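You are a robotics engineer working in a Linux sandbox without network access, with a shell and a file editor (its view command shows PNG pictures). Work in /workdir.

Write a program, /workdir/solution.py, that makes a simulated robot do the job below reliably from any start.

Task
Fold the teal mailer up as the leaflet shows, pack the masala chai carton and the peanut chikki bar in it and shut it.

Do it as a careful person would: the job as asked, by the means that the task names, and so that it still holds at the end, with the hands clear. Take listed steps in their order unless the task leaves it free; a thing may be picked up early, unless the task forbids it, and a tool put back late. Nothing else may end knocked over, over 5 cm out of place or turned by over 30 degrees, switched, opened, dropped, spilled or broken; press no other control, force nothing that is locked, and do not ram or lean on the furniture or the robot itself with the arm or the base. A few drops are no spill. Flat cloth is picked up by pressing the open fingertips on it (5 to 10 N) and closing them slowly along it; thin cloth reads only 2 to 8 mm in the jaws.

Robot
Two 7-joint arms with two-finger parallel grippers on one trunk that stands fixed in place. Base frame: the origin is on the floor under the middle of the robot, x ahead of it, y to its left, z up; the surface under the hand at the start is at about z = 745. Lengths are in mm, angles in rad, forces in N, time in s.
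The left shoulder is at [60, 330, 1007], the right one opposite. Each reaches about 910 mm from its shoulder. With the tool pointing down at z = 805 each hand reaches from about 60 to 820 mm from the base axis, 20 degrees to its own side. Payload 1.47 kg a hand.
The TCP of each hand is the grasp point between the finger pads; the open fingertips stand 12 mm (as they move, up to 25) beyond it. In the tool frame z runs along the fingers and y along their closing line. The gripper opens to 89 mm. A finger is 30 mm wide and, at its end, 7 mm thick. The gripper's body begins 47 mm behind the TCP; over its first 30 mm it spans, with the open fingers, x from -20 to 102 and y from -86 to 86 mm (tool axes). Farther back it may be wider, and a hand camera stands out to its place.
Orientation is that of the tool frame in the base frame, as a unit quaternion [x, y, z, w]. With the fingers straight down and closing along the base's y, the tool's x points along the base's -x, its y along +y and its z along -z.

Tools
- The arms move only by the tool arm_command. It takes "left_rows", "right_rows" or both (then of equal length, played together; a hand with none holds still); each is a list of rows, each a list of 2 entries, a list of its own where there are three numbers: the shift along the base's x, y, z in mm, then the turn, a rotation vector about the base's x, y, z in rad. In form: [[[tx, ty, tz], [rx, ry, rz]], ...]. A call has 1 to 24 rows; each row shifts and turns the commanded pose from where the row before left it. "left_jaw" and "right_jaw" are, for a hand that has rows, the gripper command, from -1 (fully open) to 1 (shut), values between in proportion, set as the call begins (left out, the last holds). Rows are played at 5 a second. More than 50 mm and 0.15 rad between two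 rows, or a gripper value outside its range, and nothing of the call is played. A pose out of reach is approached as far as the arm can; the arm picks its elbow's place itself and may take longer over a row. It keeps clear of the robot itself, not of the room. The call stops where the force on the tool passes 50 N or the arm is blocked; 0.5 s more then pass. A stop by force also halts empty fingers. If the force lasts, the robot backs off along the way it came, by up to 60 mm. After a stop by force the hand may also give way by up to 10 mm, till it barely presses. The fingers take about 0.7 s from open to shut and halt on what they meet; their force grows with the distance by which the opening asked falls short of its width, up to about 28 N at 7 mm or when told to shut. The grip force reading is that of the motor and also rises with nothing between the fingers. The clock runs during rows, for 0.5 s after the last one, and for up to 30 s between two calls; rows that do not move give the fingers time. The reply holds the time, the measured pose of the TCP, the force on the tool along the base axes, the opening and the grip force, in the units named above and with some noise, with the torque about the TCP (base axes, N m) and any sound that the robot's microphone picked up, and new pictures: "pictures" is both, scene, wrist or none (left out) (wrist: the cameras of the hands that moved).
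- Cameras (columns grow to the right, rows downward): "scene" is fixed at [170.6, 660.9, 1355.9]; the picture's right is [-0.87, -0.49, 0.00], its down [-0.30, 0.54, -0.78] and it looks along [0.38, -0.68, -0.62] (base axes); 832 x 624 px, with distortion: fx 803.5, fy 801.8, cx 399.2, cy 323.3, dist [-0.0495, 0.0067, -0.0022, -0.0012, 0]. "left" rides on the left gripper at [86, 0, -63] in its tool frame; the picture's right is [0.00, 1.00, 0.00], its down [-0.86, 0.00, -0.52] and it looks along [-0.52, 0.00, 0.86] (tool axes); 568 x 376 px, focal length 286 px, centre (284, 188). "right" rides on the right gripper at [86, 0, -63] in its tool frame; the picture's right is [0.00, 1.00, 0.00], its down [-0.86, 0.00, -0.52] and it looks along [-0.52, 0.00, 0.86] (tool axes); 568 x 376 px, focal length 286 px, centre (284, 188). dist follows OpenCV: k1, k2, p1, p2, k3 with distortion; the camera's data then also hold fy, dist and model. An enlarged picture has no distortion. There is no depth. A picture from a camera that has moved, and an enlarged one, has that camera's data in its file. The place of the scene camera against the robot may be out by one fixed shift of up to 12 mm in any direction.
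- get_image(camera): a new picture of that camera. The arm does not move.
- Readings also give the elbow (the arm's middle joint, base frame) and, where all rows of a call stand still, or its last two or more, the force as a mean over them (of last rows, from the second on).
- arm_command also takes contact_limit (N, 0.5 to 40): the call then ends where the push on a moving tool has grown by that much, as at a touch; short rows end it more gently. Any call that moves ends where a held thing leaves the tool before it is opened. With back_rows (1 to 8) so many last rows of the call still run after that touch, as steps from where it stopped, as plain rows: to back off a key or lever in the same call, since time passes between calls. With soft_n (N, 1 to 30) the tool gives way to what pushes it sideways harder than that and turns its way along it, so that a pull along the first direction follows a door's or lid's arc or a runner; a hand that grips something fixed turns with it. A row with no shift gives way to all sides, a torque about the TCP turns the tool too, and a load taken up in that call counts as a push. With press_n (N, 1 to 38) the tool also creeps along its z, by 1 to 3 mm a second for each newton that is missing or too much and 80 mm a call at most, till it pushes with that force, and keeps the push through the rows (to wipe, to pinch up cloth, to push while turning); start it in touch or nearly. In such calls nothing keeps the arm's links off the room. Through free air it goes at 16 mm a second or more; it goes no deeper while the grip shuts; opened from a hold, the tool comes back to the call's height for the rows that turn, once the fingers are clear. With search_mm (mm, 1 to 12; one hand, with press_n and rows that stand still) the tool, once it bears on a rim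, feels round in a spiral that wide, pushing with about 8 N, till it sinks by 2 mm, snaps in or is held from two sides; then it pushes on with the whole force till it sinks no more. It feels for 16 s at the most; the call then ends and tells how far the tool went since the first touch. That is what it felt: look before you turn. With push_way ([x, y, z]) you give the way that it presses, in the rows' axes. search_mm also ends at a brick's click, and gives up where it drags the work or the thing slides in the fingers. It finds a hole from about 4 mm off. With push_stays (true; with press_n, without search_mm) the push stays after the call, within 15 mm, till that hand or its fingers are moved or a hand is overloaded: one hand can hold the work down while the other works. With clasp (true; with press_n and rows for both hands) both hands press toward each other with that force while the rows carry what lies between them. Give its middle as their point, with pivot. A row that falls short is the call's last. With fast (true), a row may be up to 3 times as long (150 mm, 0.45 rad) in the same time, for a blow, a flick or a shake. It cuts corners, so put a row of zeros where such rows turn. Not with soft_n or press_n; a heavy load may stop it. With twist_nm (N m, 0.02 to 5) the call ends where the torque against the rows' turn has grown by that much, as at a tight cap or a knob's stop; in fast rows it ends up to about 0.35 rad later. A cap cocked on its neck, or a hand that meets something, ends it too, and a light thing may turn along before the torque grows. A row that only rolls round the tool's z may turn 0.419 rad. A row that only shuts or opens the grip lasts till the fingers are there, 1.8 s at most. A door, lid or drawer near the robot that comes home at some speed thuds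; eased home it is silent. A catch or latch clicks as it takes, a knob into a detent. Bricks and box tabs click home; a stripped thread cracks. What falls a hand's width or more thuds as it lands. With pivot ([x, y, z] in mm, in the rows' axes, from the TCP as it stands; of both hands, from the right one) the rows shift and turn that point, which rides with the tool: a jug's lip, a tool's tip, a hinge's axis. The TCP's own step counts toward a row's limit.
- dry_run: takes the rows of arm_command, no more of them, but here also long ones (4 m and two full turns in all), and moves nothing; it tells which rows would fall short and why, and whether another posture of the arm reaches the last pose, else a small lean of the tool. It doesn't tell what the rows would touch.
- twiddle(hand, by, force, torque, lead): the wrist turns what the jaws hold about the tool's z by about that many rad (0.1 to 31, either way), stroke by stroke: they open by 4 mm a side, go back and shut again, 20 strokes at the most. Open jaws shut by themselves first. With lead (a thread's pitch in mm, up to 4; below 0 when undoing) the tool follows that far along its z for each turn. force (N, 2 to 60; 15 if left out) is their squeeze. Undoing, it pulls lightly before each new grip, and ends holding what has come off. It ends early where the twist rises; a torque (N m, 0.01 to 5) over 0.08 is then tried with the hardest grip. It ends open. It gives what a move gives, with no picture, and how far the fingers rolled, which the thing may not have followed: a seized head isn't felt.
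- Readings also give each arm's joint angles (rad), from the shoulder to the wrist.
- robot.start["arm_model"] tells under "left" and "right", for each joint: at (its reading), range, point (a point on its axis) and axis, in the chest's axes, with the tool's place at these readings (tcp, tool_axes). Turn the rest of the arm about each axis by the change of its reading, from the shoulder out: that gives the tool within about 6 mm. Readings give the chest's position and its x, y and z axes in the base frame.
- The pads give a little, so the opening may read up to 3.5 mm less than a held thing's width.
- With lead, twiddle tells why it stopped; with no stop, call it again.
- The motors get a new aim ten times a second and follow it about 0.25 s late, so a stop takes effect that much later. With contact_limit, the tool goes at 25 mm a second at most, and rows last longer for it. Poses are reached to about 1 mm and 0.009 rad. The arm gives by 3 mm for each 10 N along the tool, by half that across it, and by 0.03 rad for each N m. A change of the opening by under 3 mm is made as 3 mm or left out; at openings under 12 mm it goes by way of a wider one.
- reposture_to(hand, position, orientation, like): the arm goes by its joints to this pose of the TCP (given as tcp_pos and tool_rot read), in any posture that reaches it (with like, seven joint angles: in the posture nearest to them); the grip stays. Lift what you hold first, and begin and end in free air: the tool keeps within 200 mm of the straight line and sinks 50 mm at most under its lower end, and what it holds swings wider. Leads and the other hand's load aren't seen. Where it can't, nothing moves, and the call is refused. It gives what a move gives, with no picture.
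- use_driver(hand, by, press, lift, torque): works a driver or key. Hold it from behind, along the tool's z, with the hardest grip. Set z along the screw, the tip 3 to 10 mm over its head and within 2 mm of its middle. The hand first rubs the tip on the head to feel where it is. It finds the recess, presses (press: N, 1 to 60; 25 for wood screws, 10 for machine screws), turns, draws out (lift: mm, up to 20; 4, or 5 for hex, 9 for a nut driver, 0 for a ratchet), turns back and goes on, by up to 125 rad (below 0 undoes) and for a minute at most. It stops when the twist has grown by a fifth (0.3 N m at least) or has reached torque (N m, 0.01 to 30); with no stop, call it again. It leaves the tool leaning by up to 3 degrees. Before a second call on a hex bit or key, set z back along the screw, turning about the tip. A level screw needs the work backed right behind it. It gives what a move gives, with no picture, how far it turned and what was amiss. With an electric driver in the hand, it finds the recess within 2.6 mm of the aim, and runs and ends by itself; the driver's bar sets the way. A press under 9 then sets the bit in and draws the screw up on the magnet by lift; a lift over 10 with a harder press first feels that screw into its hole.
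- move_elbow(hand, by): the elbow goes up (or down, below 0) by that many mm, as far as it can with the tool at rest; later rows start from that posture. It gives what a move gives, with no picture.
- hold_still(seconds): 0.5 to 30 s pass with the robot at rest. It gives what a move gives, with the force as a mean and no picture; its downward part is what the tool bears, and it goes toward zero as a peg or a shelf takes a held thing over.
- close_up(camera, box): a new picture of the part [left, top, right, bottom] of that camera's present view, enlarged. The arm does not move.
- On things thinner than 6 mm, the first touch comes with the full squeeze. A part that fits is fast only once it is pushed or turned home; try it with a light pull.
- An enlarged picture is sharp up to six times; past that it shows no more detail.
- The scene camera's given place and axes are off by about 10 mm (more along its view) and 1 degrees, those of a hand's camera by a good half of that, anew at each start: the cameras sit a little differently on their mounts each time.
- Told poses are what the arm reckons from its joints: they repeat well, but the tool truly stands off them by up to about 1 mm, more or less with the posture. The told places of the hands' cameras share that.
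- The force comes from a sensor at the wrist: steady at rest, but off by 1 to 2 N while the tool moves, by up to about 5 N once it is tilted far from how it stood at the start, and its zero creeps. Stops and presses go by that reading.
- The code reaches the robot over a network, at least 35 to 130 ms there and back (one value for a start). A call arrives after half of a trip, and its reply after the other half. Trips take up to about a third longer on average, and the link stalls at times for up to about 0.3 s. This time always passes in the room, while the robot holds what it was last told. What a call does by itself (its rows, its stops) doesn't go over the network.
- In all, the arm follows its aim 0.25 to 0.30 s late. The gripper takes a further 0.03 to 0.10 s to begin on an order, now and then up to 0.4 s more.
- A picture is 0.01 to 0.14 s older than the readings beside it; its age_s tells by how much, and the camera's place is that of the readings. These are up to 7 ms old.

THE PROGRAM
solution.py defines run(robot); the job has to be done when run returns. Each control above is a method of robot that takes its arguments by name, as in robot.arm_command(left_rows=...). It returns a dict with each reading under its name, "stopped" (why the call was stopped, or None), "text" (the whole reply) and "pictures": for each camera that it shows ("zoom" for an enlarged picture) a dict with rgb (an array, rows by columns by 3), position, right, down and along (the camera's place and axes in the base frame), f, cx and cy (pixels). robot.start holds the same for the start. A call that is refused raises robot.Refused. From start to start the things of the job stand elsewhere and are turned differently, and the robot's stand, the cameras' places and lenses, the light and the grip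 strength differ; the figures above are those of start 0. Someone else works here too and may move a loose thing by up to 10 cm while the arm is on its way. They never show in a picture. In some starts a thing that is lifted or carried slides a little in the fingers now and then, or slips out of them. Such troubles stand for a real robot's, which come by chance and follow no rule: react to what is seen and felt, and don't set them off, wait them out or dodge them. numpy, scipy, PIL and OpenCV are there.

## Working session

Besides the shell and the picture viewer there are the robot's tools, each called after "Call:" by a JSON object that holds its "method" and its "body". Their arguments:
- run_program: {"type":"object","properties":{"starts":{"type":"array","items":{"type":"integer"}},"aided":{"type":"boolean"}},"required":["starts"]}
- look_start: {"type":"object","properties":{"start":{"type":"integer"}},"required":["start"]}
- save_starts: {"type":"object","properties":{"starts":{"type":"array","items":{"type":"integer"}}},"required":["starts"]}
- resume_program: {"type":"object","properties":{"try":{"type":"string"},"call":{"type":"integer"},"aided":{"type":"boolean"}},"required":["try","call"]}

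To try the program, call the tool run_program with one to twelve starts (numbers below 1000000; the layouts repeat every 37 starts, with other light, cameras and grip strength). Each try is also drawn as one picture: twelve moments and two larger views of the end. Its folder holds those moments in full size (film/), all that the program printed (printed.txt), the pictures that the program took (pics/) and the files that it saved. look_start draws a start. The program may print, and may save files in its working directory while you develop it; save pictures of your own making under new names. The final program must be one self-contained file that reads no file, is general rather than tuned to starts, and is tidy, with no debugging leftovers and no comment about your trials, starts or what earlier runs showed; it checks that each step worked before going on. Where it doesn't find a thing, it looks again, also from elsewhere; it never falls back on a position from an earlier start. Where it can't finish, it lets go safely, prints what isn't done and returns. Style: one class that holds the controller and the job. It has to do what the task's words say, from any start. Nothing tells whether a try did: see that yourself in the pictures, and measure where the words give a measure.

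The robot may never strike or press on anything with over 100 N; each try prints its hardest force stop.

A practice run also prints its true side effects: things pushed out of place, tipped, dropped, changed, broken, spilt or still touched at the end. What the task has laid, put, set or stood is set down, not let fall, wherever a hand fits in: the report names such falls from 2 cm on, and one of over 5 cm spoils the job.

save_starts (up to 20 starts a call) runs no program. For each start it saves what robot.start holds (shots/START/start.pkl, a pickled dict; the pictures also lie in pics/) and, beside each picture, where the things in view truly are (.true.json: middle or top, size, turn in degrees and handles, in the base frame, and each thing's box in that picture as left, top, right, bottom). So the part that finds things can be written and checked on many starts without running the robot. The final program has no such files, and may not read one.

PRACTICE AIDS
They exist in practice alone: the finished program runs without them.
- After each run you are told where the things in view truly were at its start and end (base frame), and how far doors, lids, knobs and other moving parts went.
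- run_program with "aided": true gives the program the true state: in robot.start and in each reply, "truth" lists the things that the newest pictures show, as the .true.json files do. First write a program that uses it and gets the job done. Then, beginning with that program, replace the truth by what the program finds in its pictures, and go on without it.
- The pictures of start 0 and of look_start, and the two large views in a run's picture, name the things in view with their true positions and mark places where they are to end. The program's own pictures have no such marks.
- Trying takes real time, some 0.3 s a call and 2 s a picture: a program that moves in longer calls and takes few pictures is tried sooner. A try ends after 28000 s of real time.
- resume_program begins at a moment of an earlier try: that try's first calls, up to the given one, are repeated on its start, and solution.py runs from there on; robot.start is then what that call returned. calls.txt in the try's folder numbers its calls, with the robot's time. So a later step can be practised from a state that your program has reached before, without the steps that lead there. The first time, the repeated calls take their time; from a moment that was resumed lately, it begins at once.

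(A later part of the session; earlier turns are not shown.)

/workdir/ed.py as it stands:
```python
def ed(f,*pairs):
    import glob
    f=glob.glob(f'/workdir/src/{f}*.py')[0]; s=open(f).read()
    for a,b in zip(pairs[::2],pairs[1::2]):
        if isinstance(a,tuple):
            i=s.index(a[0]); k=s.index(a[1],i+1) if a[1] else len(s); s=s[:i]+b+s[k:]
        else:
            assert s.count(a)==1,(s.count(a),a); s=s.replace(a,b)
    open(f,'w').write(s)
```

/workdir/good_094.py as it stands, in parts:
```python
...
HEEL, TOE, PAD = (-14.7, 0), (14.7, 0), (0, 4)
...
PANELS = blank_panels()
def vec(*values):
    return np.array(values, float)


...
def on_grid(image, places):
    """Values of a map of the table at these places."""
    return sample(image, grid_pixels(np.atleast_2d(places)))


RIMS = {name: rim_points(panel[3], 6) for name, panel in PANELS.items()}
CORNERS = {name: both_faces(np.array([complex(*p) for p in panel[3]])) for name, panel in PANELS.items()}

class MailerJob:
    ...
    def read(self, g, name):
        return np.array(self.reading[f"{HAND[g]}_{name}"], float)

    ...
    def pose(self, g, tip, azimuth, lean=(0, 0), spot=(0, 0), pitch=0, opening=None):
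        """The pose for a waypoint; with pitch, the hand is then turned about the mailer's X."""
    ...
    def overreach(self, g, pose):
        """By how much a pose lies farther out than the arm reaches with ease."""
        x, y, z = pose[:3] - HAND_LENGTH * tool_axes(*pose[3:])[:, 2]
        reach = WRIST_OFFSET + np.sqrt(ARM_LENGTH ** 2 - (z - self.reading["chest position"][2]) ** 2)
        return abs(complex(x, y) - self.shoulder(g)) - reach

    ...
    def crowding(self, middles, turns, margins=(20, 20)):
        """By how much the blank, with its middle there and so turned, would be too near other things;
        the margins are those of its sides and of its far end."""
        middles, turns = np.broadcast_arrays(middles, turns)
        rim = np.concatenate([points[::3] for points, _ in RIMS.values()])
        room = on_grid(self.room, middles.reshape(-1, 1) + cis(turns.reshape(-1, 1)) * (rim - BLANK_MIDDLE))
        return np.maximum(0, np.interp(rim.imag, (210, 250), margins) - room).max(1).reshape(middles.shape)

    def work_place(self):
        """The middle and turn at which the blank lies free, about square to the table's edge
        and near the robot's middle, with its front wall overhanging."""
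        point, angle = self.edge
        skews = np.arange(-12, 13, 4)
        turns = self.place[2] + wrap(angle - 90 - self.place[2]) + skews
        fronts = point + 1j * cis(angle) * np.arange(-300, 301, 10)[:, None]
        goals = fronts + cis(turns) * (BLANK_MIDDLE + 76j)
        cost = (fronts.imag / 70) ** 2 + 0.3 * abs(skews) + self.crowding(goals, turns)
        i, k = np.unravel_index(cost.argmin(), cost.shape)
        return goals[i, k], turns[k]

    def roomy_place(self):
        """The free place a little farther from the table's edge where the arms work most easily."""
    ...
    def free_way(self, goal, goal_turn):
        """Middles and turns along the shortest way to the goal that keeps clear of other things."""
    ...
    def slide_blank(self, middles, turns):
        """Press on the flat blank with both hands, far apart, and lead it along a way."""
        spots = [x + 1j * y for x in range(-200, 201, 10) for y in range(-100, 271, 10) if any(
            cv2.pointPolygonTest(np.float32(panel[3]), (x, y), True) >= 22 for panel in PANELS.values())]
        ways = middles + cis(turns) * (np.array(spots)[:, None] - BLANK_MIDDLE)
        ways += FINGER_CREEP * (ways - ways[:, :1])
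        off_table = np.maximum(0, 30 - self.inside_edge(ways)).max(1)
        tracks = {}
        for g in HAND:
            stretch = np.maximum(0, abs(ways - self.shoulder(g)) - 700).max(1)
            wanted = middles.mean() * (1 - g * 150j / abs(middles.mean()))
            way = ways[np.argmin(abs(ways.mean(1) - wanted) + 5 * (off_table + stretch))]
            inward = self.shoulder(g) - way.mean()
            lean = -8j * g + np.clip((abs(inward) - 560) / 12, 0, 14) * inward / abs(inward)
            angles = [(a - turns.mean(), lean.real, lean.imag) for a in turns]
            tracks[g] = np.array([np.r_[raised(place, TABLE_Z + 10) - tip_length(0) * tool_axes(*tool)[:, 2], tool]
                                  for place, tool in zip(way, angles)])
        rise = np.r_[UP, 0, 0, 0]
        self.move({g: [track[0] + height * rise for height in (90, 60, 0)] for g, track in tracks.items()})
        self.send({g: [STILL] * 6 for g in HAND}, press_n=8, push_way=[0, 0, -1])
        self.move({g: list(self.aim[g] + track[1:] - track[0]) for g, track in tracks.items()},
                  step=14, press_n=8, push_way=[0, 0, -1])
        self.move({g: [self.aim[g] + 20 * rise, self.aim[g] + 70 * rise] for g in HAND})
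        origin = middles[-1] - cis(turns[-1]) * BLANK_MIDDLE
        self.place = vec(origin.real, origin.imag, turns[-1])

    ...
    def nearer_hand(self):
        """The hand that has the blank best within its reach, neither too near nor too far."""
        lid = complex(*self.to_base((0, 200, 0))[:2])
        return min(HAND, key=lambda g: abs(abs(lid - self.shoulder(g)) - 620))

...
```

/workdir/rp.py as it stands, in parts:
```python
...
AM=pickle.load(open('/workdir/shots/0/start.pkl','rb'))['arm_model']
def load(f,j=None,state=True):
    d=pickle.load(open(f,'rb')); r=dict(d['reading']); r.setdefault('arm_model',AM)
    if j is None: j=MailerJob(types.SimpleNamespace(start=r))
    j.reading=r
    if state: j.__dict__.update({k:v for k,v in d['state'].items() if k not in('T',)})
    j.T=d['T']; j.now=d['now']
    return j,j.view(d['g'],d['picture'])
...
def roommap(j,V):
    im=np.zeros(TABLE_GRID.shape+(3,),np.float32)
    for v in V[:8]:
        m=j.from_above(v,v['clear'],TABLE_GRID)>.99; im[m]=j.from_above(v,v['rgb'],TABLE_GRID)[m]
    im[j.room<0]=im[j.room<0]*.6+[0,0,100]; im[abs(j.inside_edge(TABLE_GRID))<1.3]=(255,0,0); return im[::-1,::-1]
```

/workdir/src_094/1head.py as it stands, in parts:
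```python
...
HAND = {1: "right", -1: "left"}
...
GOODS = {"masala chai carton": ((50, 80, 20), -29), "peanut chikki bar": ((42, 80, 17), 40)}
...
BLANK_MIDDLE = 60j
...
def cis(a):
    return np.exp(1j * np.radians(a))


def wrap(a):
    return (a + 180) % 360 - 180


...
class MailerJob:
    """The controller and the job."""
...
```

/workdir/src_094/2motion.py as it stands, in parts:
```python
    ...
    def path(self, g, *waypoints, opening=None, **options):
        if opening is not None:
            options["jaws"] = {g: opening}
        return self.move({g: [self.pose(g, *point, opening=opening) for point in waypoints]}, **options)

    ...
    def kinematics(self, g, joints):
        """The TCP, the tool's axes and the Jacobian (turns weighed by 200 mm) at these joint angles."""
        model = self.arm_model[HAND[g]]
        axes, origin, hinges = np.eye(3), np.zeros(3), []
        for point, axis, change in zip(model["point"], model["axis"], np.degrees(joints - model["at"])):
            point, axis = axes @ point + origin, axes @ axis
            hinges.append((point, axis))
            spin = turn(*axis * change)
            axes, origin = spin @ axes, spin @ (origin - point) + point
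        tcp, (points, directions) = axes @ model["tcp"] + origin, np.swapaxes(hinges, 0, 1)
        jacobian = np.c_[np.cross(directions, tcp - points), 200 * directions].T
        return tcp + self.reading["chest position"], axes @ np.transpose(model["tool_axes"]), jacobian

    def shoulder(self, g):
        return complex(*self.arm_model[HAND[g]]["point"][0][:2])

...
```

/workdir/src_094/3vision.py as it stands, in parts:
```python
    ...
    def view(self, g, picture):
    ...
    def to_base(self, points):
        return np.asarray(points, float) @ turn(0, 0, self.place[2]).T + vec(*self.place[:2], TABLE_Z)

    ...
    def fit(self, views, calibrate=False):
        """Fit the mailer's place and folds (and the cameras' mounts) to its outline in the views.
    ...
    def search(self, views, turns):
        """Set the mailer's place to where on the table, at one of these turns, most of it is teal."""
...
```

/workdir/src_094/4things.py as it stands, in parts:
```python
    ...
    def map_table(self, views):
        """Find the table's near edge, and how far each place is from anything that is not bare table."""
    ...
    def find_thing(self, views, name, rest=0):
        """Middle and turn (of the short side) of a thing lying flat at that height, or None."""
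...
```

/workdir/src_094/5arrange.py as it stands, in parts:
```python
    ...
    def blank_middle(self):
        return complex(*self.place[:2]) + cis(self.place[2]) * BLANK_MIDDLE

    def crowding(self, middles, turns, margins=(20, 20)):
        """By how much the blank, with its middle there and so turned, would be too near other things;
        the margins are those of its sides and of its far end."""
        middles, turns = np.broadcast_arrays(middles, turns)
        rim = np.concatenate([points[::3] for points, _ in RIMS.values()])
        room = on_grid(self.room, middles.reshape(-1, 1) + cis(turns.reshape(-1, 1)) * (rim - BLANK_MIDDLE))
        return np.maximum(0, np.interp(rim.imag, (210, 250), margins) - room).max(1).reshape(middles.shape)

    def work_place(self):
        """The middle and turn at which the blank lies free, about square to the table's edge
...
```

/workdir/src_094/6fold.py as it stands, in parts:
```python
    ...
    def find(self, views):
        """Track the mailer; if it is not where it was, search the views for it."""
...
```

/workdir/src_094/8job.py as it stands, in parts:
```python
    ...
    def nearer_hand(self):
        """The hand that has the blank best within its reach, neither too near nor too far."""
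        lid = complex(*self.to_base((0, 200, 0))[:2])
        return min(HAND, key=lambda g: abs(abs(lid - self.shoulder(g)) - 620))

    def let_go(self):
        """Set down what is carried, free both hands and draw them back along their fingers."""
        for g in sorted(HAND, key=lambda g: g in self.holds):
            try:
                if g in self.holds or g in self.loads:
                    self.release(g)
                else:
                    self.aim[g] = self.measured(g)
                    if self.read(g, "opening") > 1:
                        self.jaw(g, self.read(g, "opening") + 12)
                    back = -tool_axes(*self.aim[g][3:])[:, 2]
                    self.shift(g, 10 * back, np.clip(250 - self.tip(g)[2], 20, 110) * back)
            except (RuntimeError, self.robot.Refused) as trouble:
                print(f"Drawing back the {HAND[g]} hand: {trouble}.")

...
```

```bash
cd /workdir && cat src/3*.py src/4*.py; cat rp.py; cat runs/094_start1025/pics/006_right.json
```

```text
    # ------------------------------------------------------------------ pictures

    def snap(self, g):
        """A picture from a hand's camera, with maps of what the robot hides, of what is teal and of cut card edges."""
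        picture = self.robot.get_image(camera=HAND[g])["pictures"][HAND[g]]
        return self.view(g, picture)

    def view(self, g, picture):
        rgb = cv2.GaussianBlur(picture["rgb"].astype(np.float32), (0, 0), 0.8)
        view = dict(picture, g=g, rgb=rgb, axes=np.array([picture[k] for k in ("right", "down", "along")]))
        clear = self.clear_part(view)
        green = rgb[..., 1] - rgb[..., 0]
        teal = green > 0.13 * (rgb[..., 1] + rgb[..., 0]) + 4
        teal = cv2.morphologyEx(np.uint8(teal), cv2.MORPH_CLOSE, np.ones((7, 7)))
        brown = cv2.morphologyEx(rgb[..., 0], cv2.MORPH_TOPHAT, np.ones((9, 9))) / (rgb[..., 0] + 20)
        view.update(clear=clear, green=green, teal=np.where(teal, np.float32(1), -clear),
                    cut_edges=cv2.GaussianBlur(brown * teal * clear, (0, 0), 1.5))
        return view

    def clear_part(self, view):
        """1 where the view is free, 0 on its hand's fingers and on the other hand and forearm."""
        g, clear = view["g"], np.ones(view["rgb"].shape[:2], np.float32)
        half = self.read(g, "opening") / 2
        finger, links = [(-2, -2), (6, -2), (14, 30), (14, 55), (-2, 55)], [(-2, 44), (26, 44), (45, 70), (-half, 70)]
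        for side in (1, -1):
            for profile in (finger, links):
                part = [self.on_hand(g, x, side * (half + y), back) for x in (-17, 17) for y, back in profile]
                cv2.fillConvexPoly(clear, cv2.convexHull(np.int32(self.project(view, np.array(part)))), 0)
        half = self.read(-g, "opening") / 2
        balls = [(0, side * y, back, radius) for side in (1, -1)
                 for y, back, radius in ((half, 6, 18), (half + 4, 28, 22), (half + 14, 52, 28), (32, 85, 36))]
        balls += [(86, 0, 100, 32), (45, 0, 115, 30)] + [(0, 0, back, 52) for back in range(120, 300, 30)]
        balls = [(self.on_hand(-g, *ball[:3]), ball[3]) for ball in balls]
        balls += [(centre, 65) for centre in np.linspace(balls[-1][0], self.read(-g, "elbow"), 9)]
        beyond_mailer = np.linalg.norm((self.rim() - view["position"])[:, :2], axis=1).max()
        for centre, radius in balls:
            ray = self.to_camera(view, centre)
            if -g in self.holds and np.linalg.norm((centre - view["position"])[:2]) > beyond_mailer:
                continue
            if ray[2] > max(radius, 0.5 * np.linalg.norm(ray)):
                size = view["f"] * radius * np.linalg.norm(ray) / ray[2] ** 2
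                cv2.circle(clear, self.project(view, centre).astype(int).tolist(), int(size), 0, -1)
        return clear

    def to_camera(self, view, points):
        mount = self.mount[view["g"]]
        return ((points - view["position"]) @ view["axes"].T - mount[:3]) @ turn(*mount[3:])

    def project(self, view, points):
        rays = self.to_camera(view, points)
        return view["f"] * rays[..., :2] / np.maximum(rays[..., 2:], 5) + [view["cx"] - 0.5, view["cy"] - 0.5]

    def from_above(self, view, image, grid, height=0):
        """An image of a view, laid on a level grid of places at that height over the table."""
        return sample(image, self.project(view, raised(grid, TABLE_Z + height)))

    # ------------------------------------------------------------------ seeing the mailer

    def to_base(self, points):
        return np.asarray(points, float) @ turn(0, 0, self.place[2]).T + vec(*self.place[:2], TABLE_Z)

    def to_mailer(self, points):
        return (points - vec(*self.place[:2], TABLE_Z)) @ turn(0, 0, self.place[2])

    def folded(self, points):
        """Where points of the flat blank's panels are now, in the base frame."""
        axes, hinge = turn(0, 0, self.place[2]) @ turn(-self.folds["back"] * self.tipped, 0, 0), vec(0, 56.5, HALF_CARD)
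        frames = {"floor": (axes, self.to_base(hinge) - axes @ hinge)}
        for name, (parent, crease, axis, _) in PANELS.items():
            if parent:
                axes, origin = frames[parent]
                bent = axes @ turn(axis[0] * self.folds[name], axis[1] * self.folds[name], 0)
                frames[name] = bent, origin + (axes - bent) @ vec(*crease, HALF_CARD)
        return [points[name] @ axes.T + origin for name, (axes, origin) in frames.items()]

    def rim(self, margin=0):
        return np.vstack(self.folded({name: both_faces(p + margin * n) for name, (p, n) in RIMS.items()}))

    def silhouette(self, view):
        mask = np.zeros(view["teal"].shape, np.float32)
        for corners in self.folded(CORNERS):
            for face in np.split(self.project(view, corners), 2):
                cv2.fillPoly(mask, [np.round(8 * face).astype(np.int32)], 1, shift=3)
        return mask

    def match_edges(self, view, reach):
        """Rim points on the expected silhouette, their normals in the picture and where the teal
        really ends along these; then how many points were looked for."""
        pixels = self.project(view, self.rim())
        ahead = self.folded({name: both_faces(p + 1j * n) for name, (p, n) in RIMS.items()})
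        normals = (self.project(view, np.vstack(ahead)) - pixels) @ [[0, 1], [-1, 0]]
        normals /= np.linalg.norm(normals, axis=1, keepdims=True) + 1e-9

        def across(image, steps):
            return sample(image, pixels[:, None] + np.asarray(steps)[:, None] * normals[:, None])

        sides = across(self.silhouette(view), [-5, -3, -1.4, 1.4, 3, 5])
        behind, before = sides[:, :3].max(1) > 0.4, sides[:, 3:].max(1) > 0.4
        normals[before] *= -1
        sought = (behind != before) & (across(view["clear"], [-4, 4]).min(1) > 0.99)
        steps = np.arange(-reach - 3, reach + 4)
        teal, green = across(view["teal"], steps), across(view["green"], steps)
        ends = (teal[:, 1:-5] > 0.5) & (teal[:, 5:-1] < -0.9)
        drop = green[:, :-2] - green[:, 2:]
        strength = ends * drop[:, 2:-2] / (1 + (steps[3:-3] / reach) ** 2)
        found = np.flatnonzero(sought & (strength.max(1) > 0))
        window = strength[found].argmax(1)[:, None] + np.arange(5)
        weights = np.maximum(drop[found[:, None], window], 0) ** 2
        offsets = (weights * steps[window + 1]).sum(1) / weights.sum(1)
        return found, normals[found], (pixels * normals).sum(1)[found] + offsets, sought.sum()

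    def fit(self, views, calibrate=False):
        """Fit the mailer's place and folds (and the cameras' mounts) to its outline in the views.
        Tells whether the outline was found and fixes the place."""
        names = [name for name in PANELS if self.folds[name]]
        slack = [5 if name in ("front", "back", "lid", "flap") or name[0] == "wing" else 3 for name in names]
        slack = np.r_[30, 30, 10, slack, [5, 5, 5, 0.6, 0.6, 0.6] * 2 * calibrate]
        prior = np.r_[self.place, [self.folds[name] for name in names], self.mount[1], self.mount[-1]]

        def misses(change, matches):
            state = prior.copy()
            state[:len(slack)] += change * slack
            self.place, self.mount = state[:3], {1: state[-12:-6], -1: state[-6:]}
            self.folds.update(zip(names, state[3:]))
            rim = self.rim()
            return np.concatenate([(self.project(view, rim[found]) * normals).sum(1) - ends
                                   for view, (found, normals, ends, _) in zip(views, matches)])

        change, unit = np.zeros(len(slack)), np.eye(len(slack))
        for reach in (24, 16, 10, 6, 4, 3):
            matches = [self.match_edges(view, reach) for view in views]
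            miss = misses(change, matches)
            slopes = np.array([misses(change + 1e-3 * e, matches) - miss for e in unit]).T / 1e-3
            step = np.zeros(len(slack))
            for _ in range(5):
                weights = 0.25 / (1 + ((miss + slopes @ step) / (reach / 4)) ** 2)
                information = slopes.T * weights @ slopes + unit
                step = -np.linalg.solve(information, slopes.T @ (weights * miss) + change)
            change += step
            miss = misses(change, matches)
        agreement = (abs(miss) < 1.5).sum() / max(60, sum(match[3] for match in matches))
        doubt = (np.sqrt(np.diag(np.linalg.inv(information))) * slack)[:3]
        self.agreement, self.doubt = agreement, doubt  #DEV
        return agreement > 0.6 and doubt.max() < 1.5

    def search(self, views, turns):
        """Set the mailer's place to where on the table, at one of these turns, most of it is teal."""
        cell, border, layer = 5, 60, 15
        grid = np.arange(0, 1150, cell)[:, None] + 1j * np.arange(-800, 800, cell)
        points = self.to_mailer(self.rim(-4))[::3]
        levels = np.round(points[:, 2] / layer).astype(int)
        teal = {level: sum(self.from_above(view, view["teal"], grid, level * layer) for view in views)
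                for level in set(levels)}
        inner = grid[border:-border, border:-border]
        best = -np.inf
        for angle in turns:
            cells = np.round(points @ turn(0, 0, angle).T / cell).astype(int) + border
            score = sum(teal[level][i:i + inner.shape[0], j:j + inner.shape[1]]
                        for level, (i, j, _) in zip(levels, cells))
            if score.max() > best:
                best, spot = score.max(), inner.flat[score.argmax()]
                self.place = vec(spot.real, spot.imag, angle)

    def overlap(self, views):
        """Teal pixels less other pixels within the expected silhouettes."""
        return sum((self.silhouette(view) * view["teal"]).sum() for view in views)

    def settle(self, views, guesses):
        """Set the mailer's place to the one with most overlap that is reached from these guesses."""
        def loss(place):
            self.place = place
            return -self.overlap(views)

        simplex = np.vstack([np.zeros(3), np.diag([40, 40, 15])])
        self.place = min((minimize(loss, guess, method="Nelder-Mead", options={"initial_simplex": guess + simplex,
                                                                               "maxfev": 90})
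                          for guess in guesses), key=lambda result: result.fun).x

    def scan_fold(self, views, name):
        """Set a fold to the angle that explains the views best; in doubt it stays as expected."""
        expected, scores = self.folds[name], {}
        middles = {panel: raised(points, HALF_CARD) for panel, (points, _) in RIMS.items()}
        for angle in [expected, *range(-15, 130, 3)]:
            self.folds[name] = angle
            rim = self.folded(middles)[list(PANELS).index(name)]
            scores[angle] = self.overlap(views) - 4 * min(abs(angle - expected), 25)
            if name[0].endswith("ear"):
                scores[angle] += 150 * sum(sample(view["cut_edges"], self.project(view, rim)[None]).sum()
                                           for view in views)
        self.folds[name] = max(scores, key=scores.get)

    # ------------------------------------------------------------------ seeing the table and the goods

    def map_table(self, views):
        """Find the table's near edge, and how far each place is from anything that is not bare table."""
        centre = self.blank_middle()
        votes, rise = np.zeros((2, *TABLE_GRID.shape), np.float32)
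        for view in views:
            rgb = cv2.blur(self.from_above(view, view["rgb"], TABLE_GRID), (3, 3))
            teal = self.from_above(view, view["teal"], TABLE_GRID)
            seen = cv2.erode(np.uint8(teal < -0.99), np.ones((7, 7))) > 0
            near = seen & (abs(TABLE_GRID - centre) < 260) & (TABLE_GRID.real > centre.real - 120)
            rise += seen * np.clip(np.gradient(rgb[..., 0] - rgb[..., 2], axis=0), -8, 8)
            if near.sum() > 2000:
                light = rgb.sum(2) + 1
                tint = rgb / light[..., None]
                alike = np.linalg.norm(tint - np.median(tint[near], 0), axis=2) < 0.022
                votes += seen * np.where(alike & (light > 0.65 * np.median(light[near])), 1, -0.8)
        along = np.arange(-350, 350, 10)
        angles, offsets = (a.ravel() for a in np.meshgrid(np.arange(-40, 40, 0.5), np.arange(-380, -90, 1.5)))
        lines = centre + cis(angles)[:, None] * (offsets[:, None] + 1j * along)
        best = on_grid(rise, lines).sum(1).argmax()
        self.edge = centre + cis(angles[best]) * offsets[best], angles[best]
        covered = np.zeros(TABLE_GRID.shape, np.uint8)
        for corners in self.folded(CORNERS):
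            cv2.fillConvexPoly(covered, cv2.convexHull(np.int32(grid_pixels(corners @ [1, 1j, 0]))), 1)
        bare = (votes > 0) | (cv2.dilate(covered, np.ones((9, 9))) > 0) | (self.inside_edge(TABLE_GRID) < 12)
        bare = cv2.morphologyEx(np.uint8(bare), cv2.MORPH_CLOSE, np.ones((9, 9)))
        for name, spot in self.goods.items():
            cv2.fillConvexPoly(bare, np.int32(grid_pixels(footprint(name, spot)).round()), 0)
        self.room = np.float32(TABLE_CELL * (distance_transform_edt(bare) - distance_transform_edt(1 - bare)))

    def inside_edge(self, places):
        point, angle = self.edge
        return ((places - point) / cis(angle)).real

    @staticmethod
    def colour_blobs(view, name, vivid):
        """Convex outlines of the patches that have this thing's colour, red or yellow, at least so vividly."""
        red, green, blue = np.moveaxis(view["rgb"], 2, 0)
        if name == "masala chai carton":
            mask = (red > (1 + 0.45 * vivid) * green + 8) & (green - blue < 0.3 * (red - blue))
        else:
            mask = (red > (1.3 + 0.8 * vivid) * blue + 8) & (green - blue > 0.4 * (red - blue)) & (red > 1.05 * green)
        mask = cv2.morphologyEx(np.uint8(mask), cv2.MORPH_CLOSE, np.ones((9, 9)))
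        hulls = []
        for outline in cv2.findContours(mask, cv2.RETR_EXTERNAL, cv2.CHAIN_APPROX_SIMPLE)[0]:
            if cv2.contourArea(outline) > 150:
                patch = cv2.fillPoly(np.zeros_like(mask), [outline], 1)
                body = cv2.dilate(cv2.erode(patch, np.ones((7, 7))), np.ones((13, 13))) & patch
                if body.sum() > 150:
                    hulls.append(np.float32(cv2.convexHull(cv2.findNonZero(body))[:, 0]))
        return hulls

    @staticmethod
    def blob_place(view, blob, height):
        """Where the middle of a patch is, if it lies at that height over the table."""
        moments = cv2.moments(blob)
        pixel = vec(moments["m10"], moments["m01"]) / moments["m00"]
        ray = np.r_[(pixel - [view["cx"], view["cy"]]) / view["f"], 1] @ view["axes"]
        return (view["position"] + ray * (TABLE_Z + height - view["position"][2]) / min(ray[2], -0.2))[:2]

    def find_thing(self, views, name, rest=0):
        """Middle and turn (of the short side) of a thing lying flat at that height, or None."""
        height = GOODS[name][0][2]

        def misfit(spot, view, blob):
            corners = raised(footprint(name, spot), TABLE_Z + rest + vec([0], [height]))
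            hull = cv2.convexHull(np.float32(self.project(view, corners.reshape(8, 3))))[:, 0]
            both = cv2.contourArea(cv2.convexHull(np.vstack([hull, blob])))
            return 2 - (cv2.contourArea(hull) + cv2.contourArea(blob)) / both

        def labelled(spot, view):
            face = complex(*spot[:2]) + cis(spot[2]) * (vec([-12], [0], [12]) + 1j * vec(-34, 34, -8, 0, 8))
            red, _, blue = self.from_above(view, view["rgb"], face, rest + height).mean(0).T
            pale = blue / (red + 1)
            return pale[2:].mean() > pale[:2].max() + 0.06

        blobs = [(view, blob) for view in views for vivid in (0.4, 1, 1.7)
                 for blob in self.colour_blobs(view, name, vivid)]
        best, most = None, 0.005
        self.fits = []  #DEV
        for view, blob in blobs:
            x, y = self.blob_place(view, blob, rest + height)
            first = min((vec(x, y, a) for a in range(0, 180, 15)), key=lambda spot: misfit(spot, view, blob))
            if misfit(first, view, blob) < 0.7:
                simplex = first + np.vstack([np.zeros(3), 6 * np.eye(3)])
                spot = minimize(misfit, first, (view, blob), "Nelder-Mead", options={"initial_simplex": simplex}).x
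                support = sum(max(0, 0.3 - misfit(spot, *pair)) ** 3 for pair in blobs)
                expected = name in self.goods and np.linalg.norm((spot - self.goods[name])[:2]) < 90
                support *= 1 if labelled(spot, view) else 0.6 if expected else 0.15
                self.fits = sorted(self.fits + [[round(support ** (1 / 3), 2), *np.round(spot).tolist()]])[::-1][:3]  #DEV
                if support > most:
                    best, most = spot, support
        return best
"""replay helpers"""
import glob,pickle,types,sys,time
import numpy as np, cv2
np.set_printoptions(precision=1,suppress=True,linewidth=200)
exec(''.join(open(f).read() for f in sorted(glob.glob('/workdir/src/[1-8]*.py'))))
AM=pickle.load(open('/workdir/shots/0/start.pkl','rb'))['arm_model']
def load(f,j=None,state=True):
    d=pickle.load(open(f,'rb')); r=dict(d['reading']); r.setdefault('arm_model',AM)
    if j is None: j=MailerJob(types.SimpleNamespace(start=r))
    j.reading=r
    if state: j.__dict__.update({k:v for k,v in d['state'].items() if k not in('T',)})
    j.T=d['T']; j.now=d['now']
    return j,j.view(d['g'],d['picture'])
def draw(j,v,k=1.5):
    im=cv2.resize(np.uint8(v['rgb']*(0.5+0.5*v['clear'][...,None])),None,fx=k,fy=k)
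    for c in j.folded(CORNERS):
        p=(j.project(v,c[len(c)//2:])+.5)*k-.5
        cv2.polylines(im,[np.int32(p*8)],True,(255,0,255),1,cv2.LINE_AA,3)
    return im
def save(ims,n=2):
    ims=list(ims)
    while len(ims)%n: ims.append(ims[0]*0)
    cv2.imwrite('/workdir/v/a.png',np.vstack([np.hstack(ims[i:i+n]) for i in range(0,len(ims),n)])[...,::-1])
def survey(d):
    j=None;V=[]
    for f in sorted(glob.glob(d+'/v*.pkl'))[:10]:
        j,v=load(f,j,False); V.append(v)
    j.search(V[:8],range(0,360,4)); j.fit(V[:8],True); j.fit(V,True)
    for n in GOODS: j.goods[n]=j.find_thing(V,n)
    j.map_table(V); return j,V
def roommap(j,V):
    im=np.zeros(TABLE_GRID.shape+(3,),np.float32)
    for v in V[:8]:
        m=j.from_above(v,v['clear'],TABLE_GRID)>.99; im[m]=j.from_above(v,v['rgb'],TABLE_GRID)[m]
    im[j.room<0]=im[j.room<0]*.6+[0,0,100]; im[abs(j.inside_edge(TABLE_GRID))<1.3]=(255,0,0); return im[::-1,::-1]
{"position": [316.7, -146.8, 1162.2], "right": [0.2574, 0.9663, -0.0003], "down": [0.8262, -0.2199, 0.5187], "along": [0.5011, -0.1339, -0.855], "f": 285.9, "cx": 284.0, "cy": 188.0, "age_s": 0.029}
```

```bash
cd /workdir && cat > off.py <<'E'
"""survey replay from the pictures of a final-build run"""
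from rp import *
import json
TEMPL=[pickle.load(open(f,'rb'))['reading'] for f in sorted(glob.glob('/workdir/runs/083_start1018/v*.pkl'))[:10]]
CAM=np.array([[0,1,0],[-.856,0,-.517],[-.517,0,.856]])
def pic(f):
    p={k:(np.array(v) if isinstance(v,list) else v) for k,v in json.load(open(f[:-3]+'json')).items()}; p['rgb']=cv2.imread(f)[...,::-1].copy(); return p
def views_of(d):
    P=[f for f in sorted(glob.glob(d+'/pics/*.png')) if '/000_' not in f][:10]
    j=None;V=[]
    for k in range(0,10,2):
        r=dict(TEMPL[k]); r.setdefault('arm_model',AM); ps={1:pic(P[k]),-1:pic(P[k+1])}
        for g,p in ps.items():
            R=Rotation.from_matrix(np.array([p['right'],p['down'],p['along']]).T@CAM)
            r[HAND[g]+'_tool_rot']=R.as_quat(); r[HAND[g]+'_tcp_pos']=p['position']-R.apply([86,0,-63])
        if j is None: j=MailerJob(types.SimpleNamespace(start=r))
        j.reading=r; V+=[j.view(g,p) for g,p in ps.items()]
    return j,V
def survey2(d):
    import os
    j,V=views_of(d); c=d+'/sv.pkl'
    if os.path.exists(c): j.place,j.mount,j.goods=pickle.load(open(c,'rb'))
    else:
        j.search(V[:8],range(0,360,4)); j.fit(V[:8],True); j.fit(V,True)
        for n in GOODS: j.goods[n]=j.find_thing(V,n)
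        pickle.dump((j.place,j.mount,j.goods),open(c,'wb'))
    j.goods={k:v for k,v in j.goods.items() if v is not None}
    j.map_table(V); return j,V
E
python3 - <<'E'
from off import *
j,V=survey2('runs/094_start1025')
print(j.place,j.goods,j.edge); g,t=j.work_place(); print(g,t,j.crowding(np.array(g),np.array(t)), j.crowding(np.array(j.blank_middle()),j.place[2]))
m=roommap(j,V)
tiles=[cv2.resize(np.uint8(v['rgb']),(300,200)) for v in V[:8]]
im=np.vstack([np.hstack([np.uint8(m),np.vstack([np.hstack(tiles[:2]),np.hstack(tiles[2:4])])]),np.hstack(tiles[4:8])])
cv2.imwrite('v/a.png',im[...,::-1])
E
```

```text
[558.2 -94.9 286.9] {'masala chai carton': array([557.2, 184.7, 153.9]), 'peanut chikki bar': array([ 745.9, -259.3,  136.8])} (np.complex128(452.11301873576565-64.64539225114149j), np.float64(-4.5))
(583.8111560534901-86.77052345853963j) 277.5 7.372198104858398 6.145462989807129Traceback (most recent call last):
  File "<stdin>", line 6, in <module>
    return _nx.concatenate(arrs, 1, dtype=dtype, casting=casting)
           ~~~~~~~~~~~~~~~^^^^^^^^^^^^^^^^^^^^^^^^^^^^^^^^^^^^^^^
ValueError: all the input array dimensions except for the concatenation axis must match exactly, but along dimension 0, the array at index 0 has size 420 and the array at index 1 has size 400
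```

View /workdir/v/a.png

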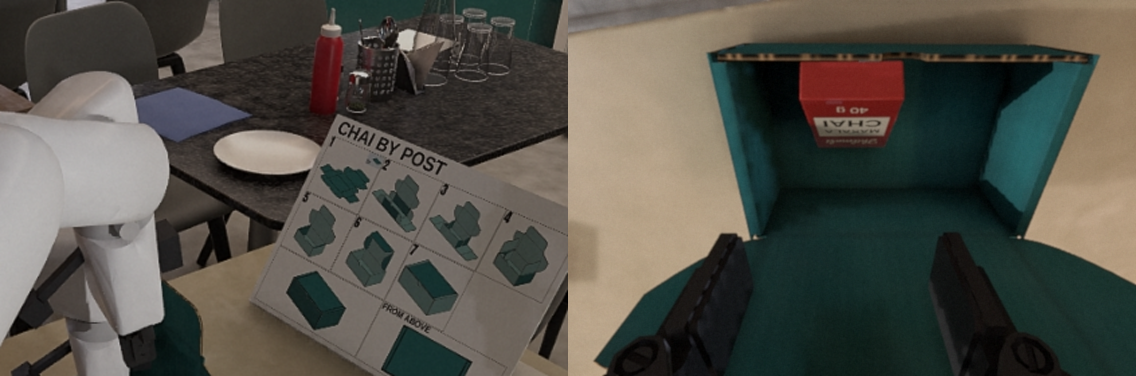

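```bash
cd /workdir && python3 - <<'E'
from off import *
j,V=survey2('runs/094_start1025')
m=roommap(j,V)
point, angle = j.edge
skews = np.arange(-12, 13, 4)
turns = j.place[2] + wrap(angle - 90 - j.place[2]) + skews
fronts = point + 1j * cis(angle) * np.arange(-300, 301, 10)[:, None]
goals = fronts + cis(turns) * (BLANK_MIDDLE + 76j)
cr=j.crowding(goals, turns)
cost = (fronts.imag / 70) ** 2 + 0.3 * abs(skews) + cr
for f,c,r in zip(fronts[:,0],cost,cr):
    if c.min()<50: print(round(f.imag),c.round(), r.min().round())
tiles=[cv2.resize(np.uint8(v['rgb']),(300,210)) for v in V[:8]]
im=np.vstack([np.hstack([np.uint8(m),np.vstack([np.hstack(tiles[:2]),np.hstack(tiles[2:4])])]),np.hstack(tiles[4:8])])
cv2.imwrite('v/a.png',im[...,::-1])
E
sed -n 15,40p runs/094_start1025/calls.txt | tr '\n' ';'
```

```text
-204 [55. 53. 53. 49. 48. 57. 56.] 38.0
-184 [54. 55. 52. 48. 53. 54. 54.] 41.0
-174 [56. 53. 50. 48. 50. 52. 56.] 42.0
-154 [51. 49. 49. 46. 47. 50. 42.] 33.0
-144 [47. 50. 51. 45. 47. 47. 36.] 28.0
-134 [45. 49. 44. 41. 40. 37. 35.] 28.0
-124 [42. 48. 45. 37. 38. 30. 28.] 21.0
-114 [44. 45. 44. 35. 34. 28. 18.] 11.0
-105 [49. 47. 35. 28. 22. 20. 13.] 7.0
-95 [46. 46. 27. 25. 16. 20. 22.] 13.0
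-85 [42. 36. 22. 17. 22. 27. 33.] 16.0
-75 [47. 26. 20. 24. 28. 37. 43.] 18.0
-65 [42. 27. 29. 31. 38. 46. 52.] 23.0
-55 [33. 35. 37. 40. 47. 53. 56.] 29.0
-45 [41. 45. 47. 50. 53. 55. 57.] 37.0
-35 [50. 50. 52. 53. 55. 56. 54.] 46.0
-15 [51. 49. 48. 48. 50. 47. 57.] 45.0
-5 [55. 52. 51. 47. 43. 48. 53.] 42.0
5 [56. 52. 46. 40. 46. 51. 57.] 40.0
15 [46. 42. 46. 49. 52. 52. 56.] 40.0
45 [56. 55. 54. 51. 54. 55. 49.] 45.0
55 [57. 57. 56. 55. 50. 46. 44.] 40.0
65 [58. 55. 52. 47. 42. 45. 51.] 40.0
75 [55. 51. 43. 41. 48. 54. 54.] 40.0
85 [46. 45. 47. 51. 51. 55. 56.] 41.0
115 [58. 57. 58. 54. 56. 51. 45.] 39.0
125 [56. 59. 57. 52. 47. 42. 37.] 30.0
135 [60. 57. 49. 43. 38. 33. 34.] 26.0
145 [53. 47. 40. 33. 28. 31. 37.] 23.0
155 [45. 38. 32. 22. 21. 41. 43.] 15.0
165 [36. 27. 20. 16. 32. 46. 48.] 11.0
175 [25. 18. 15. 22. 43. 52. 52.] 7.0
185 [16. 15. 16. 34. 53. 59. 60.] 5.0
195 [15. 17. 25. 45. 63. 64. 64.] 4.0
205 [18. 19. 38. 54. 66. 66. 69.] 6.0
214 [22. 30. 48. 65. 71. 74. 80.] 9.0
224 [34. 43. 59. 76. 77. 77. 91.] 20.0
234 [ 46.  53.  70.  78.  79.  80. 102.] 31.0
15 16.3 s get_image;16 20.4 s arm_command;17 20.5 s get_image;18 20.6 s get_image;19 24.2 s arm_command;20 26.1 s arm_command;21 31.6 s arm_command;22 35.5 s arm_command;23 36.7 s arm_command;24 38.4 s arm_command;25 38.5 s get_image;26 38.6 s get_image;27 40.1 s arm_command;28 41.1 s arm_command;29 41.2 s get_image;30 44.2 s arm_command;31 46.5 s arm_command;32 46.6 s get_image;33 49.4 s arm_command;34 52.1 s arm_command;35 53.8 s arm_command;36 59.2 s arm_command;37 61.9 s arm_command;38 63.6 s arm_command;39 65.6 s arm_command;40 69.3 s reposture_to;
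```

View /workdir/v/a.png

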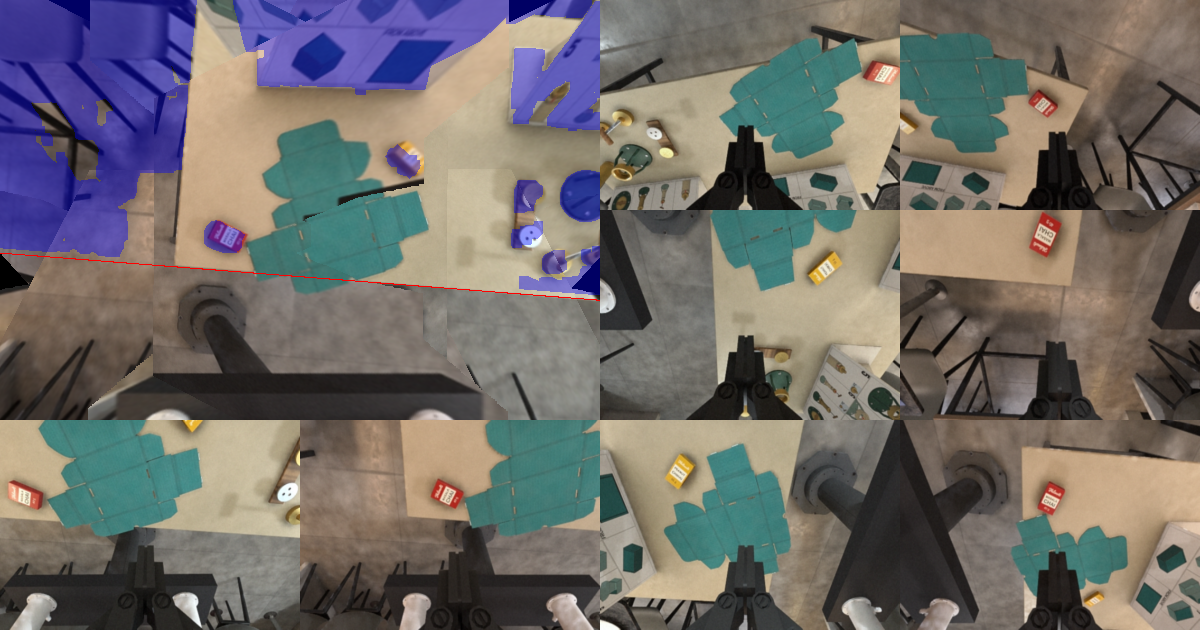

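```bash
cd /workdir && python3 - <<'E'
from ed import ed
ed('1','''CORNERS = {name''','''FACE_SPOTS = np.array([x + 1j * y for x in range(-200, 201, 10) for y in range(-100, 271, 10) if any(
    cv2.pointPolygonTest(np.float32(panel[3]), (x, y), True) >= 22 for panel in PANELS.values())])
CORNERS = {name''')
ed('5',('        spots = [x + 1j','        ways += FINGER'),'''        ways = middles + cis(turns) * (FACE_SPOTS[:, None] - BLANK_MIDDLE)
''',('        rim = np.concatenate([points[::3]','    def work_place'),'''        card = np.concatenate([points[::3] for points, _ in RIMS.values()] + [FACE_SPOTS[::3]])
        room = on_grid(self.room, middles.reshape(-1, 1) + cis(turns.reshape(-1, 1)) * (card - BLANK_MIDDLE))
        lack = np.interp(card.imag, (210, 250), margins) - room - 2 * np.minimum(room, 0)
        return np.maximum(0, lack).max(1).reshape(middles.shape)

''','''would be too near other things;
        the margins are those of its sides and of its far end."""''','''would be too near other things;
        overlap counts threefold. The margins are those of its sides and of its far end."""')
E
cat > chk_place.py <<'E'
from off import *
import importlib.util
old={}; exec(open('good_094.py').read(),old)
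ims=[]
for d in sorted(sum([glob.glob(f'runs/{r}_*') for r in sys.argv[1:]],[])):
    j,V=survey2(d); g,t=j.work_place(); m,tt=j.free_way(g,t)
    o=old['MailerJob'].__new__(old['MailerJob']); o.__dict__=j.__dict__; g0,t0=o.work_place()
    p0=j.place.copy(); org=g-cis(t)*BLANK_MIDDLE; way=j.crowding(m,tt); j.place=vec(org.real,org.imag,t); rp_=j.roomy_place(); j.place=rp_
    ov={h:max(j.overreach(h,j.pose(h,tip,270,(25,0),TOE,opening=0)) for tip in [(175,215,80),(100,225,15)]) for h in HAND}
    print(d[-4:],f'from {p0[0]:.0f},{p0[1]:.0f} goal {org.real:.0f},{org.imag:.0f},{wrap(t):.0f} chg {abs(g-g0):.0f} crowd {way[0]:.0f} {way.max():.0f} {way[-1]:.0f} roomy {rp_[0]:.0f},{rp_[1]:.0f} c{j.crowding(np.array(j.blank_middle()),t,(16,32)):.0f} hand {j.nearer_hand()} over r{ov[1]:.0f} l{ov[-1]:.0f}',flush=True)
E
(python3 chk_place.py 080 094 > v/p1.txt &  python3 chk_place.py 082 > v/p2.txt; wait); cat v/p1.txt v/p2.txt | sort
```

```text
1000 from 499,18 goal 454,-5,-94 chg 0 crowd 0 0 0 roomy 485,3 c0 hand 1 over r-48 l-8
1001 from 551,100 goal 470,68,-78 chg 0 crowd 0 1 0 roomy 472,58 c0 hand -1 over r29 l-102
1002 from 430,121 goal 369,112,-76 chg 0 crowd 15 15 0 roomy 437,129 c2 hand -1 over r28 l-140
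1003 from 551,-55 goal 449,1,-88 chg 0 crowd 6 6 0 roomy 479,2 c0 hand -1 over r-22 l-45
1004 from 577,82 goal 446,13,-78 chg 0 crowd 12 12 0 roomy 452,35 c0 hand -1 over r-2 l-117
1005 from 558,-160 goal 444,-169,-99 chg 0 crowd 16 16 0 roomy 444,-169 c0 hand 1 over r-107 l28
1006 from 573,72 goal 507,11,-84 chg 0 crowd 0 0 0 roomy 509,1 c0 hand -1 over r24 l-34
1007 from 526,-143 goal 482,-62,-102 chg 0 crowd 0 0 0 roomy 504,-56 c0 hand 1 over r-66 l54
1008 from 630,253 goal 424,95,-76 chg 0 crowd 6 6 0 roomy 434,97 c0 hand -1 over r10 l-144
1009 from 490,-143 goal 433,-13,-98 chg 0 crowd 0 0 0 roomy 476,2 c0 hand 1 over r-71 l-4
1010 from 475,-18 goal 403,-17,-103 chg 0 crowd 0 0 0 roomy 478,-4 c0 hand 1 over r-96 l21
1011 from 500,-71 goal 395,-0,-90 chg 0 crowd 10 10 0 roomy 475,0 c0 hand -1 over r-34 l-39
1012 from 474,133 goal 455,20,-78 chg 0 crowd 0 0 0 roomy 479,5 c0 hand -1 over r20 l-93
1013 from 625,-206 goal 497,-125,-103 chg 0 crowd 0 0 0 roomy 497,-125 c0 hand 1 over r-77 l77
1014 from 467,-189 goal 389,-46,-104 chg 0 crowd 8 8 0 roomy 435,-69 c0 hand 1 over r-149 l5
1015 from 514,83 goal 454,30,-82 chg 0 crowd 0 0 0 roomy 458,1 c0 hand -1 over r-19 l-91
1016 from 575,19 goal 494,7,-81 chg 0 crowd 7 7 0 roomy 495,-2 c0 hand -1 over r21 l-58
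1017 from 564,-216 goal 500,-118,-103 chg 0 crowd 3 3 0 roomy 500,-118 c0 hand 1 over r-75 l77
1018 from 600,-124 goal 530,-130,-98 chg 0 crowd 2 2 0 roomy 531,-120 c0 hand 1 over r-22 l84
1019 from 566,132 goal 486,81,-85 chg 0 crowd 1 1 0 roomy 497,72 c0 hand -1 over r24 l-44
1020 from 548,174 goal 499,114,-82 chg 0 crowd 0 0 0 roomy 500,104 c0 hand -1 over r50 l-54
1021 from 505,25 goal 408,-19,-81 chg 0 crowd 15 15 0 roomy 486,3 c0 hand -1 over r13 l-69
1022 from 534,1 goal 464,-2,-90 chg 0 crowd 0 0 0 roomy 484,-2 c0 hand 1 over r-29 l-28
1023 from 439,133 goal 391,11,-84 chg 0 crowd 0 0 0 roomy 468,39 c0 hand -1 over r-11 l-73
1024 from 441,141 goal 421,92,-77 chg 0 crowd 0 0 0 roomy 430,53 c0 hand -1 over r-11 l-147
1025 from 558,-95 goal 524,-95,-82 chg 0 crowd 6 7 7 roomy 524,-95 c3 hand 1 over r35 l-5
1026 from 482,11 goal 365,18,-78 chg 0 crowd 0 0 0 roomy 420,-0 c5 hand -1 over r-38 l-151
1027 from 538,-147 goal 528,-38,-100 chg 0 crowd 0 0 0 roomy 529,-28 c0 hand 1 over r-35 l67
1028 from 463,126 goal 424,44,-82 chg 0 crowd 0 0 0 roomy 452,58 c0 hand -1 over r-10 l-102
1029 from 593,91 goal 489,-2,-88 chg 0 crowd 8 8 0 roomy 489,-2 c0 hand -1 over r-17 l-30
1030 from 540,56 goal 514,65,-90 chg 0 crowd 4 4 0 roomy 514,55 c0 hand -1 over r12 l-5
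1031 from 567,-124 goal 525,-20,-104 chg 0 crowd 19 19 0 roomy 528,-10 c0 hand 1 over r-52 l75
1032 from 531,-119 goal 439,-130,-94 chg 0 crowd 0 0 0 roomy 449,-120 c0 hand 1 over r-88 l-12
1033 from 559,48 goal 485,13,-80 chg 0 crowd 0 0 0 roomy 487,3 c0 hand -1 over r18 l-72
1034 from 474,13 goal 427,-9,-94 chg 0 crowd 0 0 0 roomy 478,-2 c0 hand 1 over r-53 l-16
1035 from 565,167 goal 461,127,-84 chg 0 crowd 10 10 0 roomy 471,128 c0 hand -1 over r19 l-71  File "<stdin>", line 12
    the margins are those of its sides and of its far end."""''','''would be too near other things;
                                                                 ^
SyntaxError: unterminated triple-quoted string literal (detected at line 13)
```

```bash
cd /workdir && python3 - <<'E'
from ed import ed
ed('1','''CORNERS = {name''','''FACE_SPOTS = np.array([x + 1j * y for x in range(-200, 201, 10) for y in range(-100, 271, 10) if any(
    cv2.pointPolygonTest(np.float32(panel[3]), (x, y), True) >= 22 for panel in PANELS.values())])
CORNERS = {name''')
ed('5',('        spots = [x + 1j','        ways += FINGER'),'''        ways = middles + cis(turns) * (FACE_SPOTS[:, None] - BLANK_MIDDLE)
''',('        rim = np.concatenate([points[::3]','    def work_place'),'''        card = np.concatenate([points[::3] for points, _ in RIMS.values()] + [FACE_SPOTS[::3]])
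        room = on_grid(self.room, middles.reshape(-1, 1) + cis(turns.reshape(-1, 1)) * (card - BLANK_MIDDLE))
        lack = np.interp(card.imag, (210, 250), margins) - room - 2 * np.minimum(room, 0)
        return np.maximum(0, lack).max(1).reshape(middles.shape)

''','        the margins are those of its sides','        overlap counts threefold. The margins are those of its sides')
ed('8',('        lid = complex(*self.to_base((0, 200','    def let_go'),'''        def strain(g):
            behind_wing = self.pose(g, (175, 215, 80), 270, (25, 0), TOE)
            return abs(abs(lid - self.shoulder(g)) - 620) + 5 * max(0, self.overreach(g, behind_wing))

        lid = complex(*self.to_base((0, 200, 0))[:2])
        return min(HAND, key=strain)

''')
E
cp v/p1.txt v/o1.txt; cp v/p2.txt v/o2.txt
(python3 chk_place.py 080 094 > v/p1.txt &  python3 chk_place.py 082 > v/p2.txt; wait); diff v/o1.txt v/p1.txt; diff v/o2.txt v/p2.txt
python3 - <<'E'
from rp import *
# overreach of the hand used for fold_back in earlier dev runs, and whether shortfalls were reported
R=[]
for f in glob.glob('runs/0[5-8]*/s05.pkl'):
    d=pickle.load(open(f,'rb')); 
    if 'hands' not in d or not d['hands']: continue
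    try: d4=pickle.load(open(f.replace('s05','s04'),'rb'))
    except: continue
    j=MailerJob.__new__(MailerJob); j.__dict__.update(d4); j.reading={'chest position':[0,0,1007]}
    g=d['hands'][-1]; o=[j.overreach(g,j.pose(g,t,270,(25,0),TOE,opening=0)) for t in [(175,215,80),(100,225,15)]]
    L=open(f[:-7]+'log.txt').read(); seg=L[L.find('STEP 4'):L.find('STEP 5')]
    R.append((round(max(o)),round(o[0]),f[5:-8],g,j.place.round(),seg.count('reach')))
for r in sorted(R,key=lambda r:-r[0])[:8]: print(*r)
E
```

```text
14c14
< 1025 from 558,-95 goal 524,-95,-82 chg 0 crowd 6 7 7 roomy 524,-95 c3 hand 1 over r35 l-5
---
> 1025 from 558,-95 goal 524,-95,-82 chg 0 crowd 6 7 7 roomy 524,-95 c3 hand -1 over r35 l-5
46 32 060_start3 1 [449. 132. 285.] 2
44 29 059_start3 1 [449. 132. 285.] 2
32 32 077_start100 1 [530. -94. 276.] 1
5 1 074_start68 -1 [521.  76. 269.] 0
0 -5 074_start63 1 [532. -94. 267.] 0
-22 -30 060_start19 1 [ 535. -120.  261.] 0
-22 -27 083_start1018 1 [ 530. -152.  261.] 0
-23 -27 077_start56 1 [ 531. -149.  261.] 0
```

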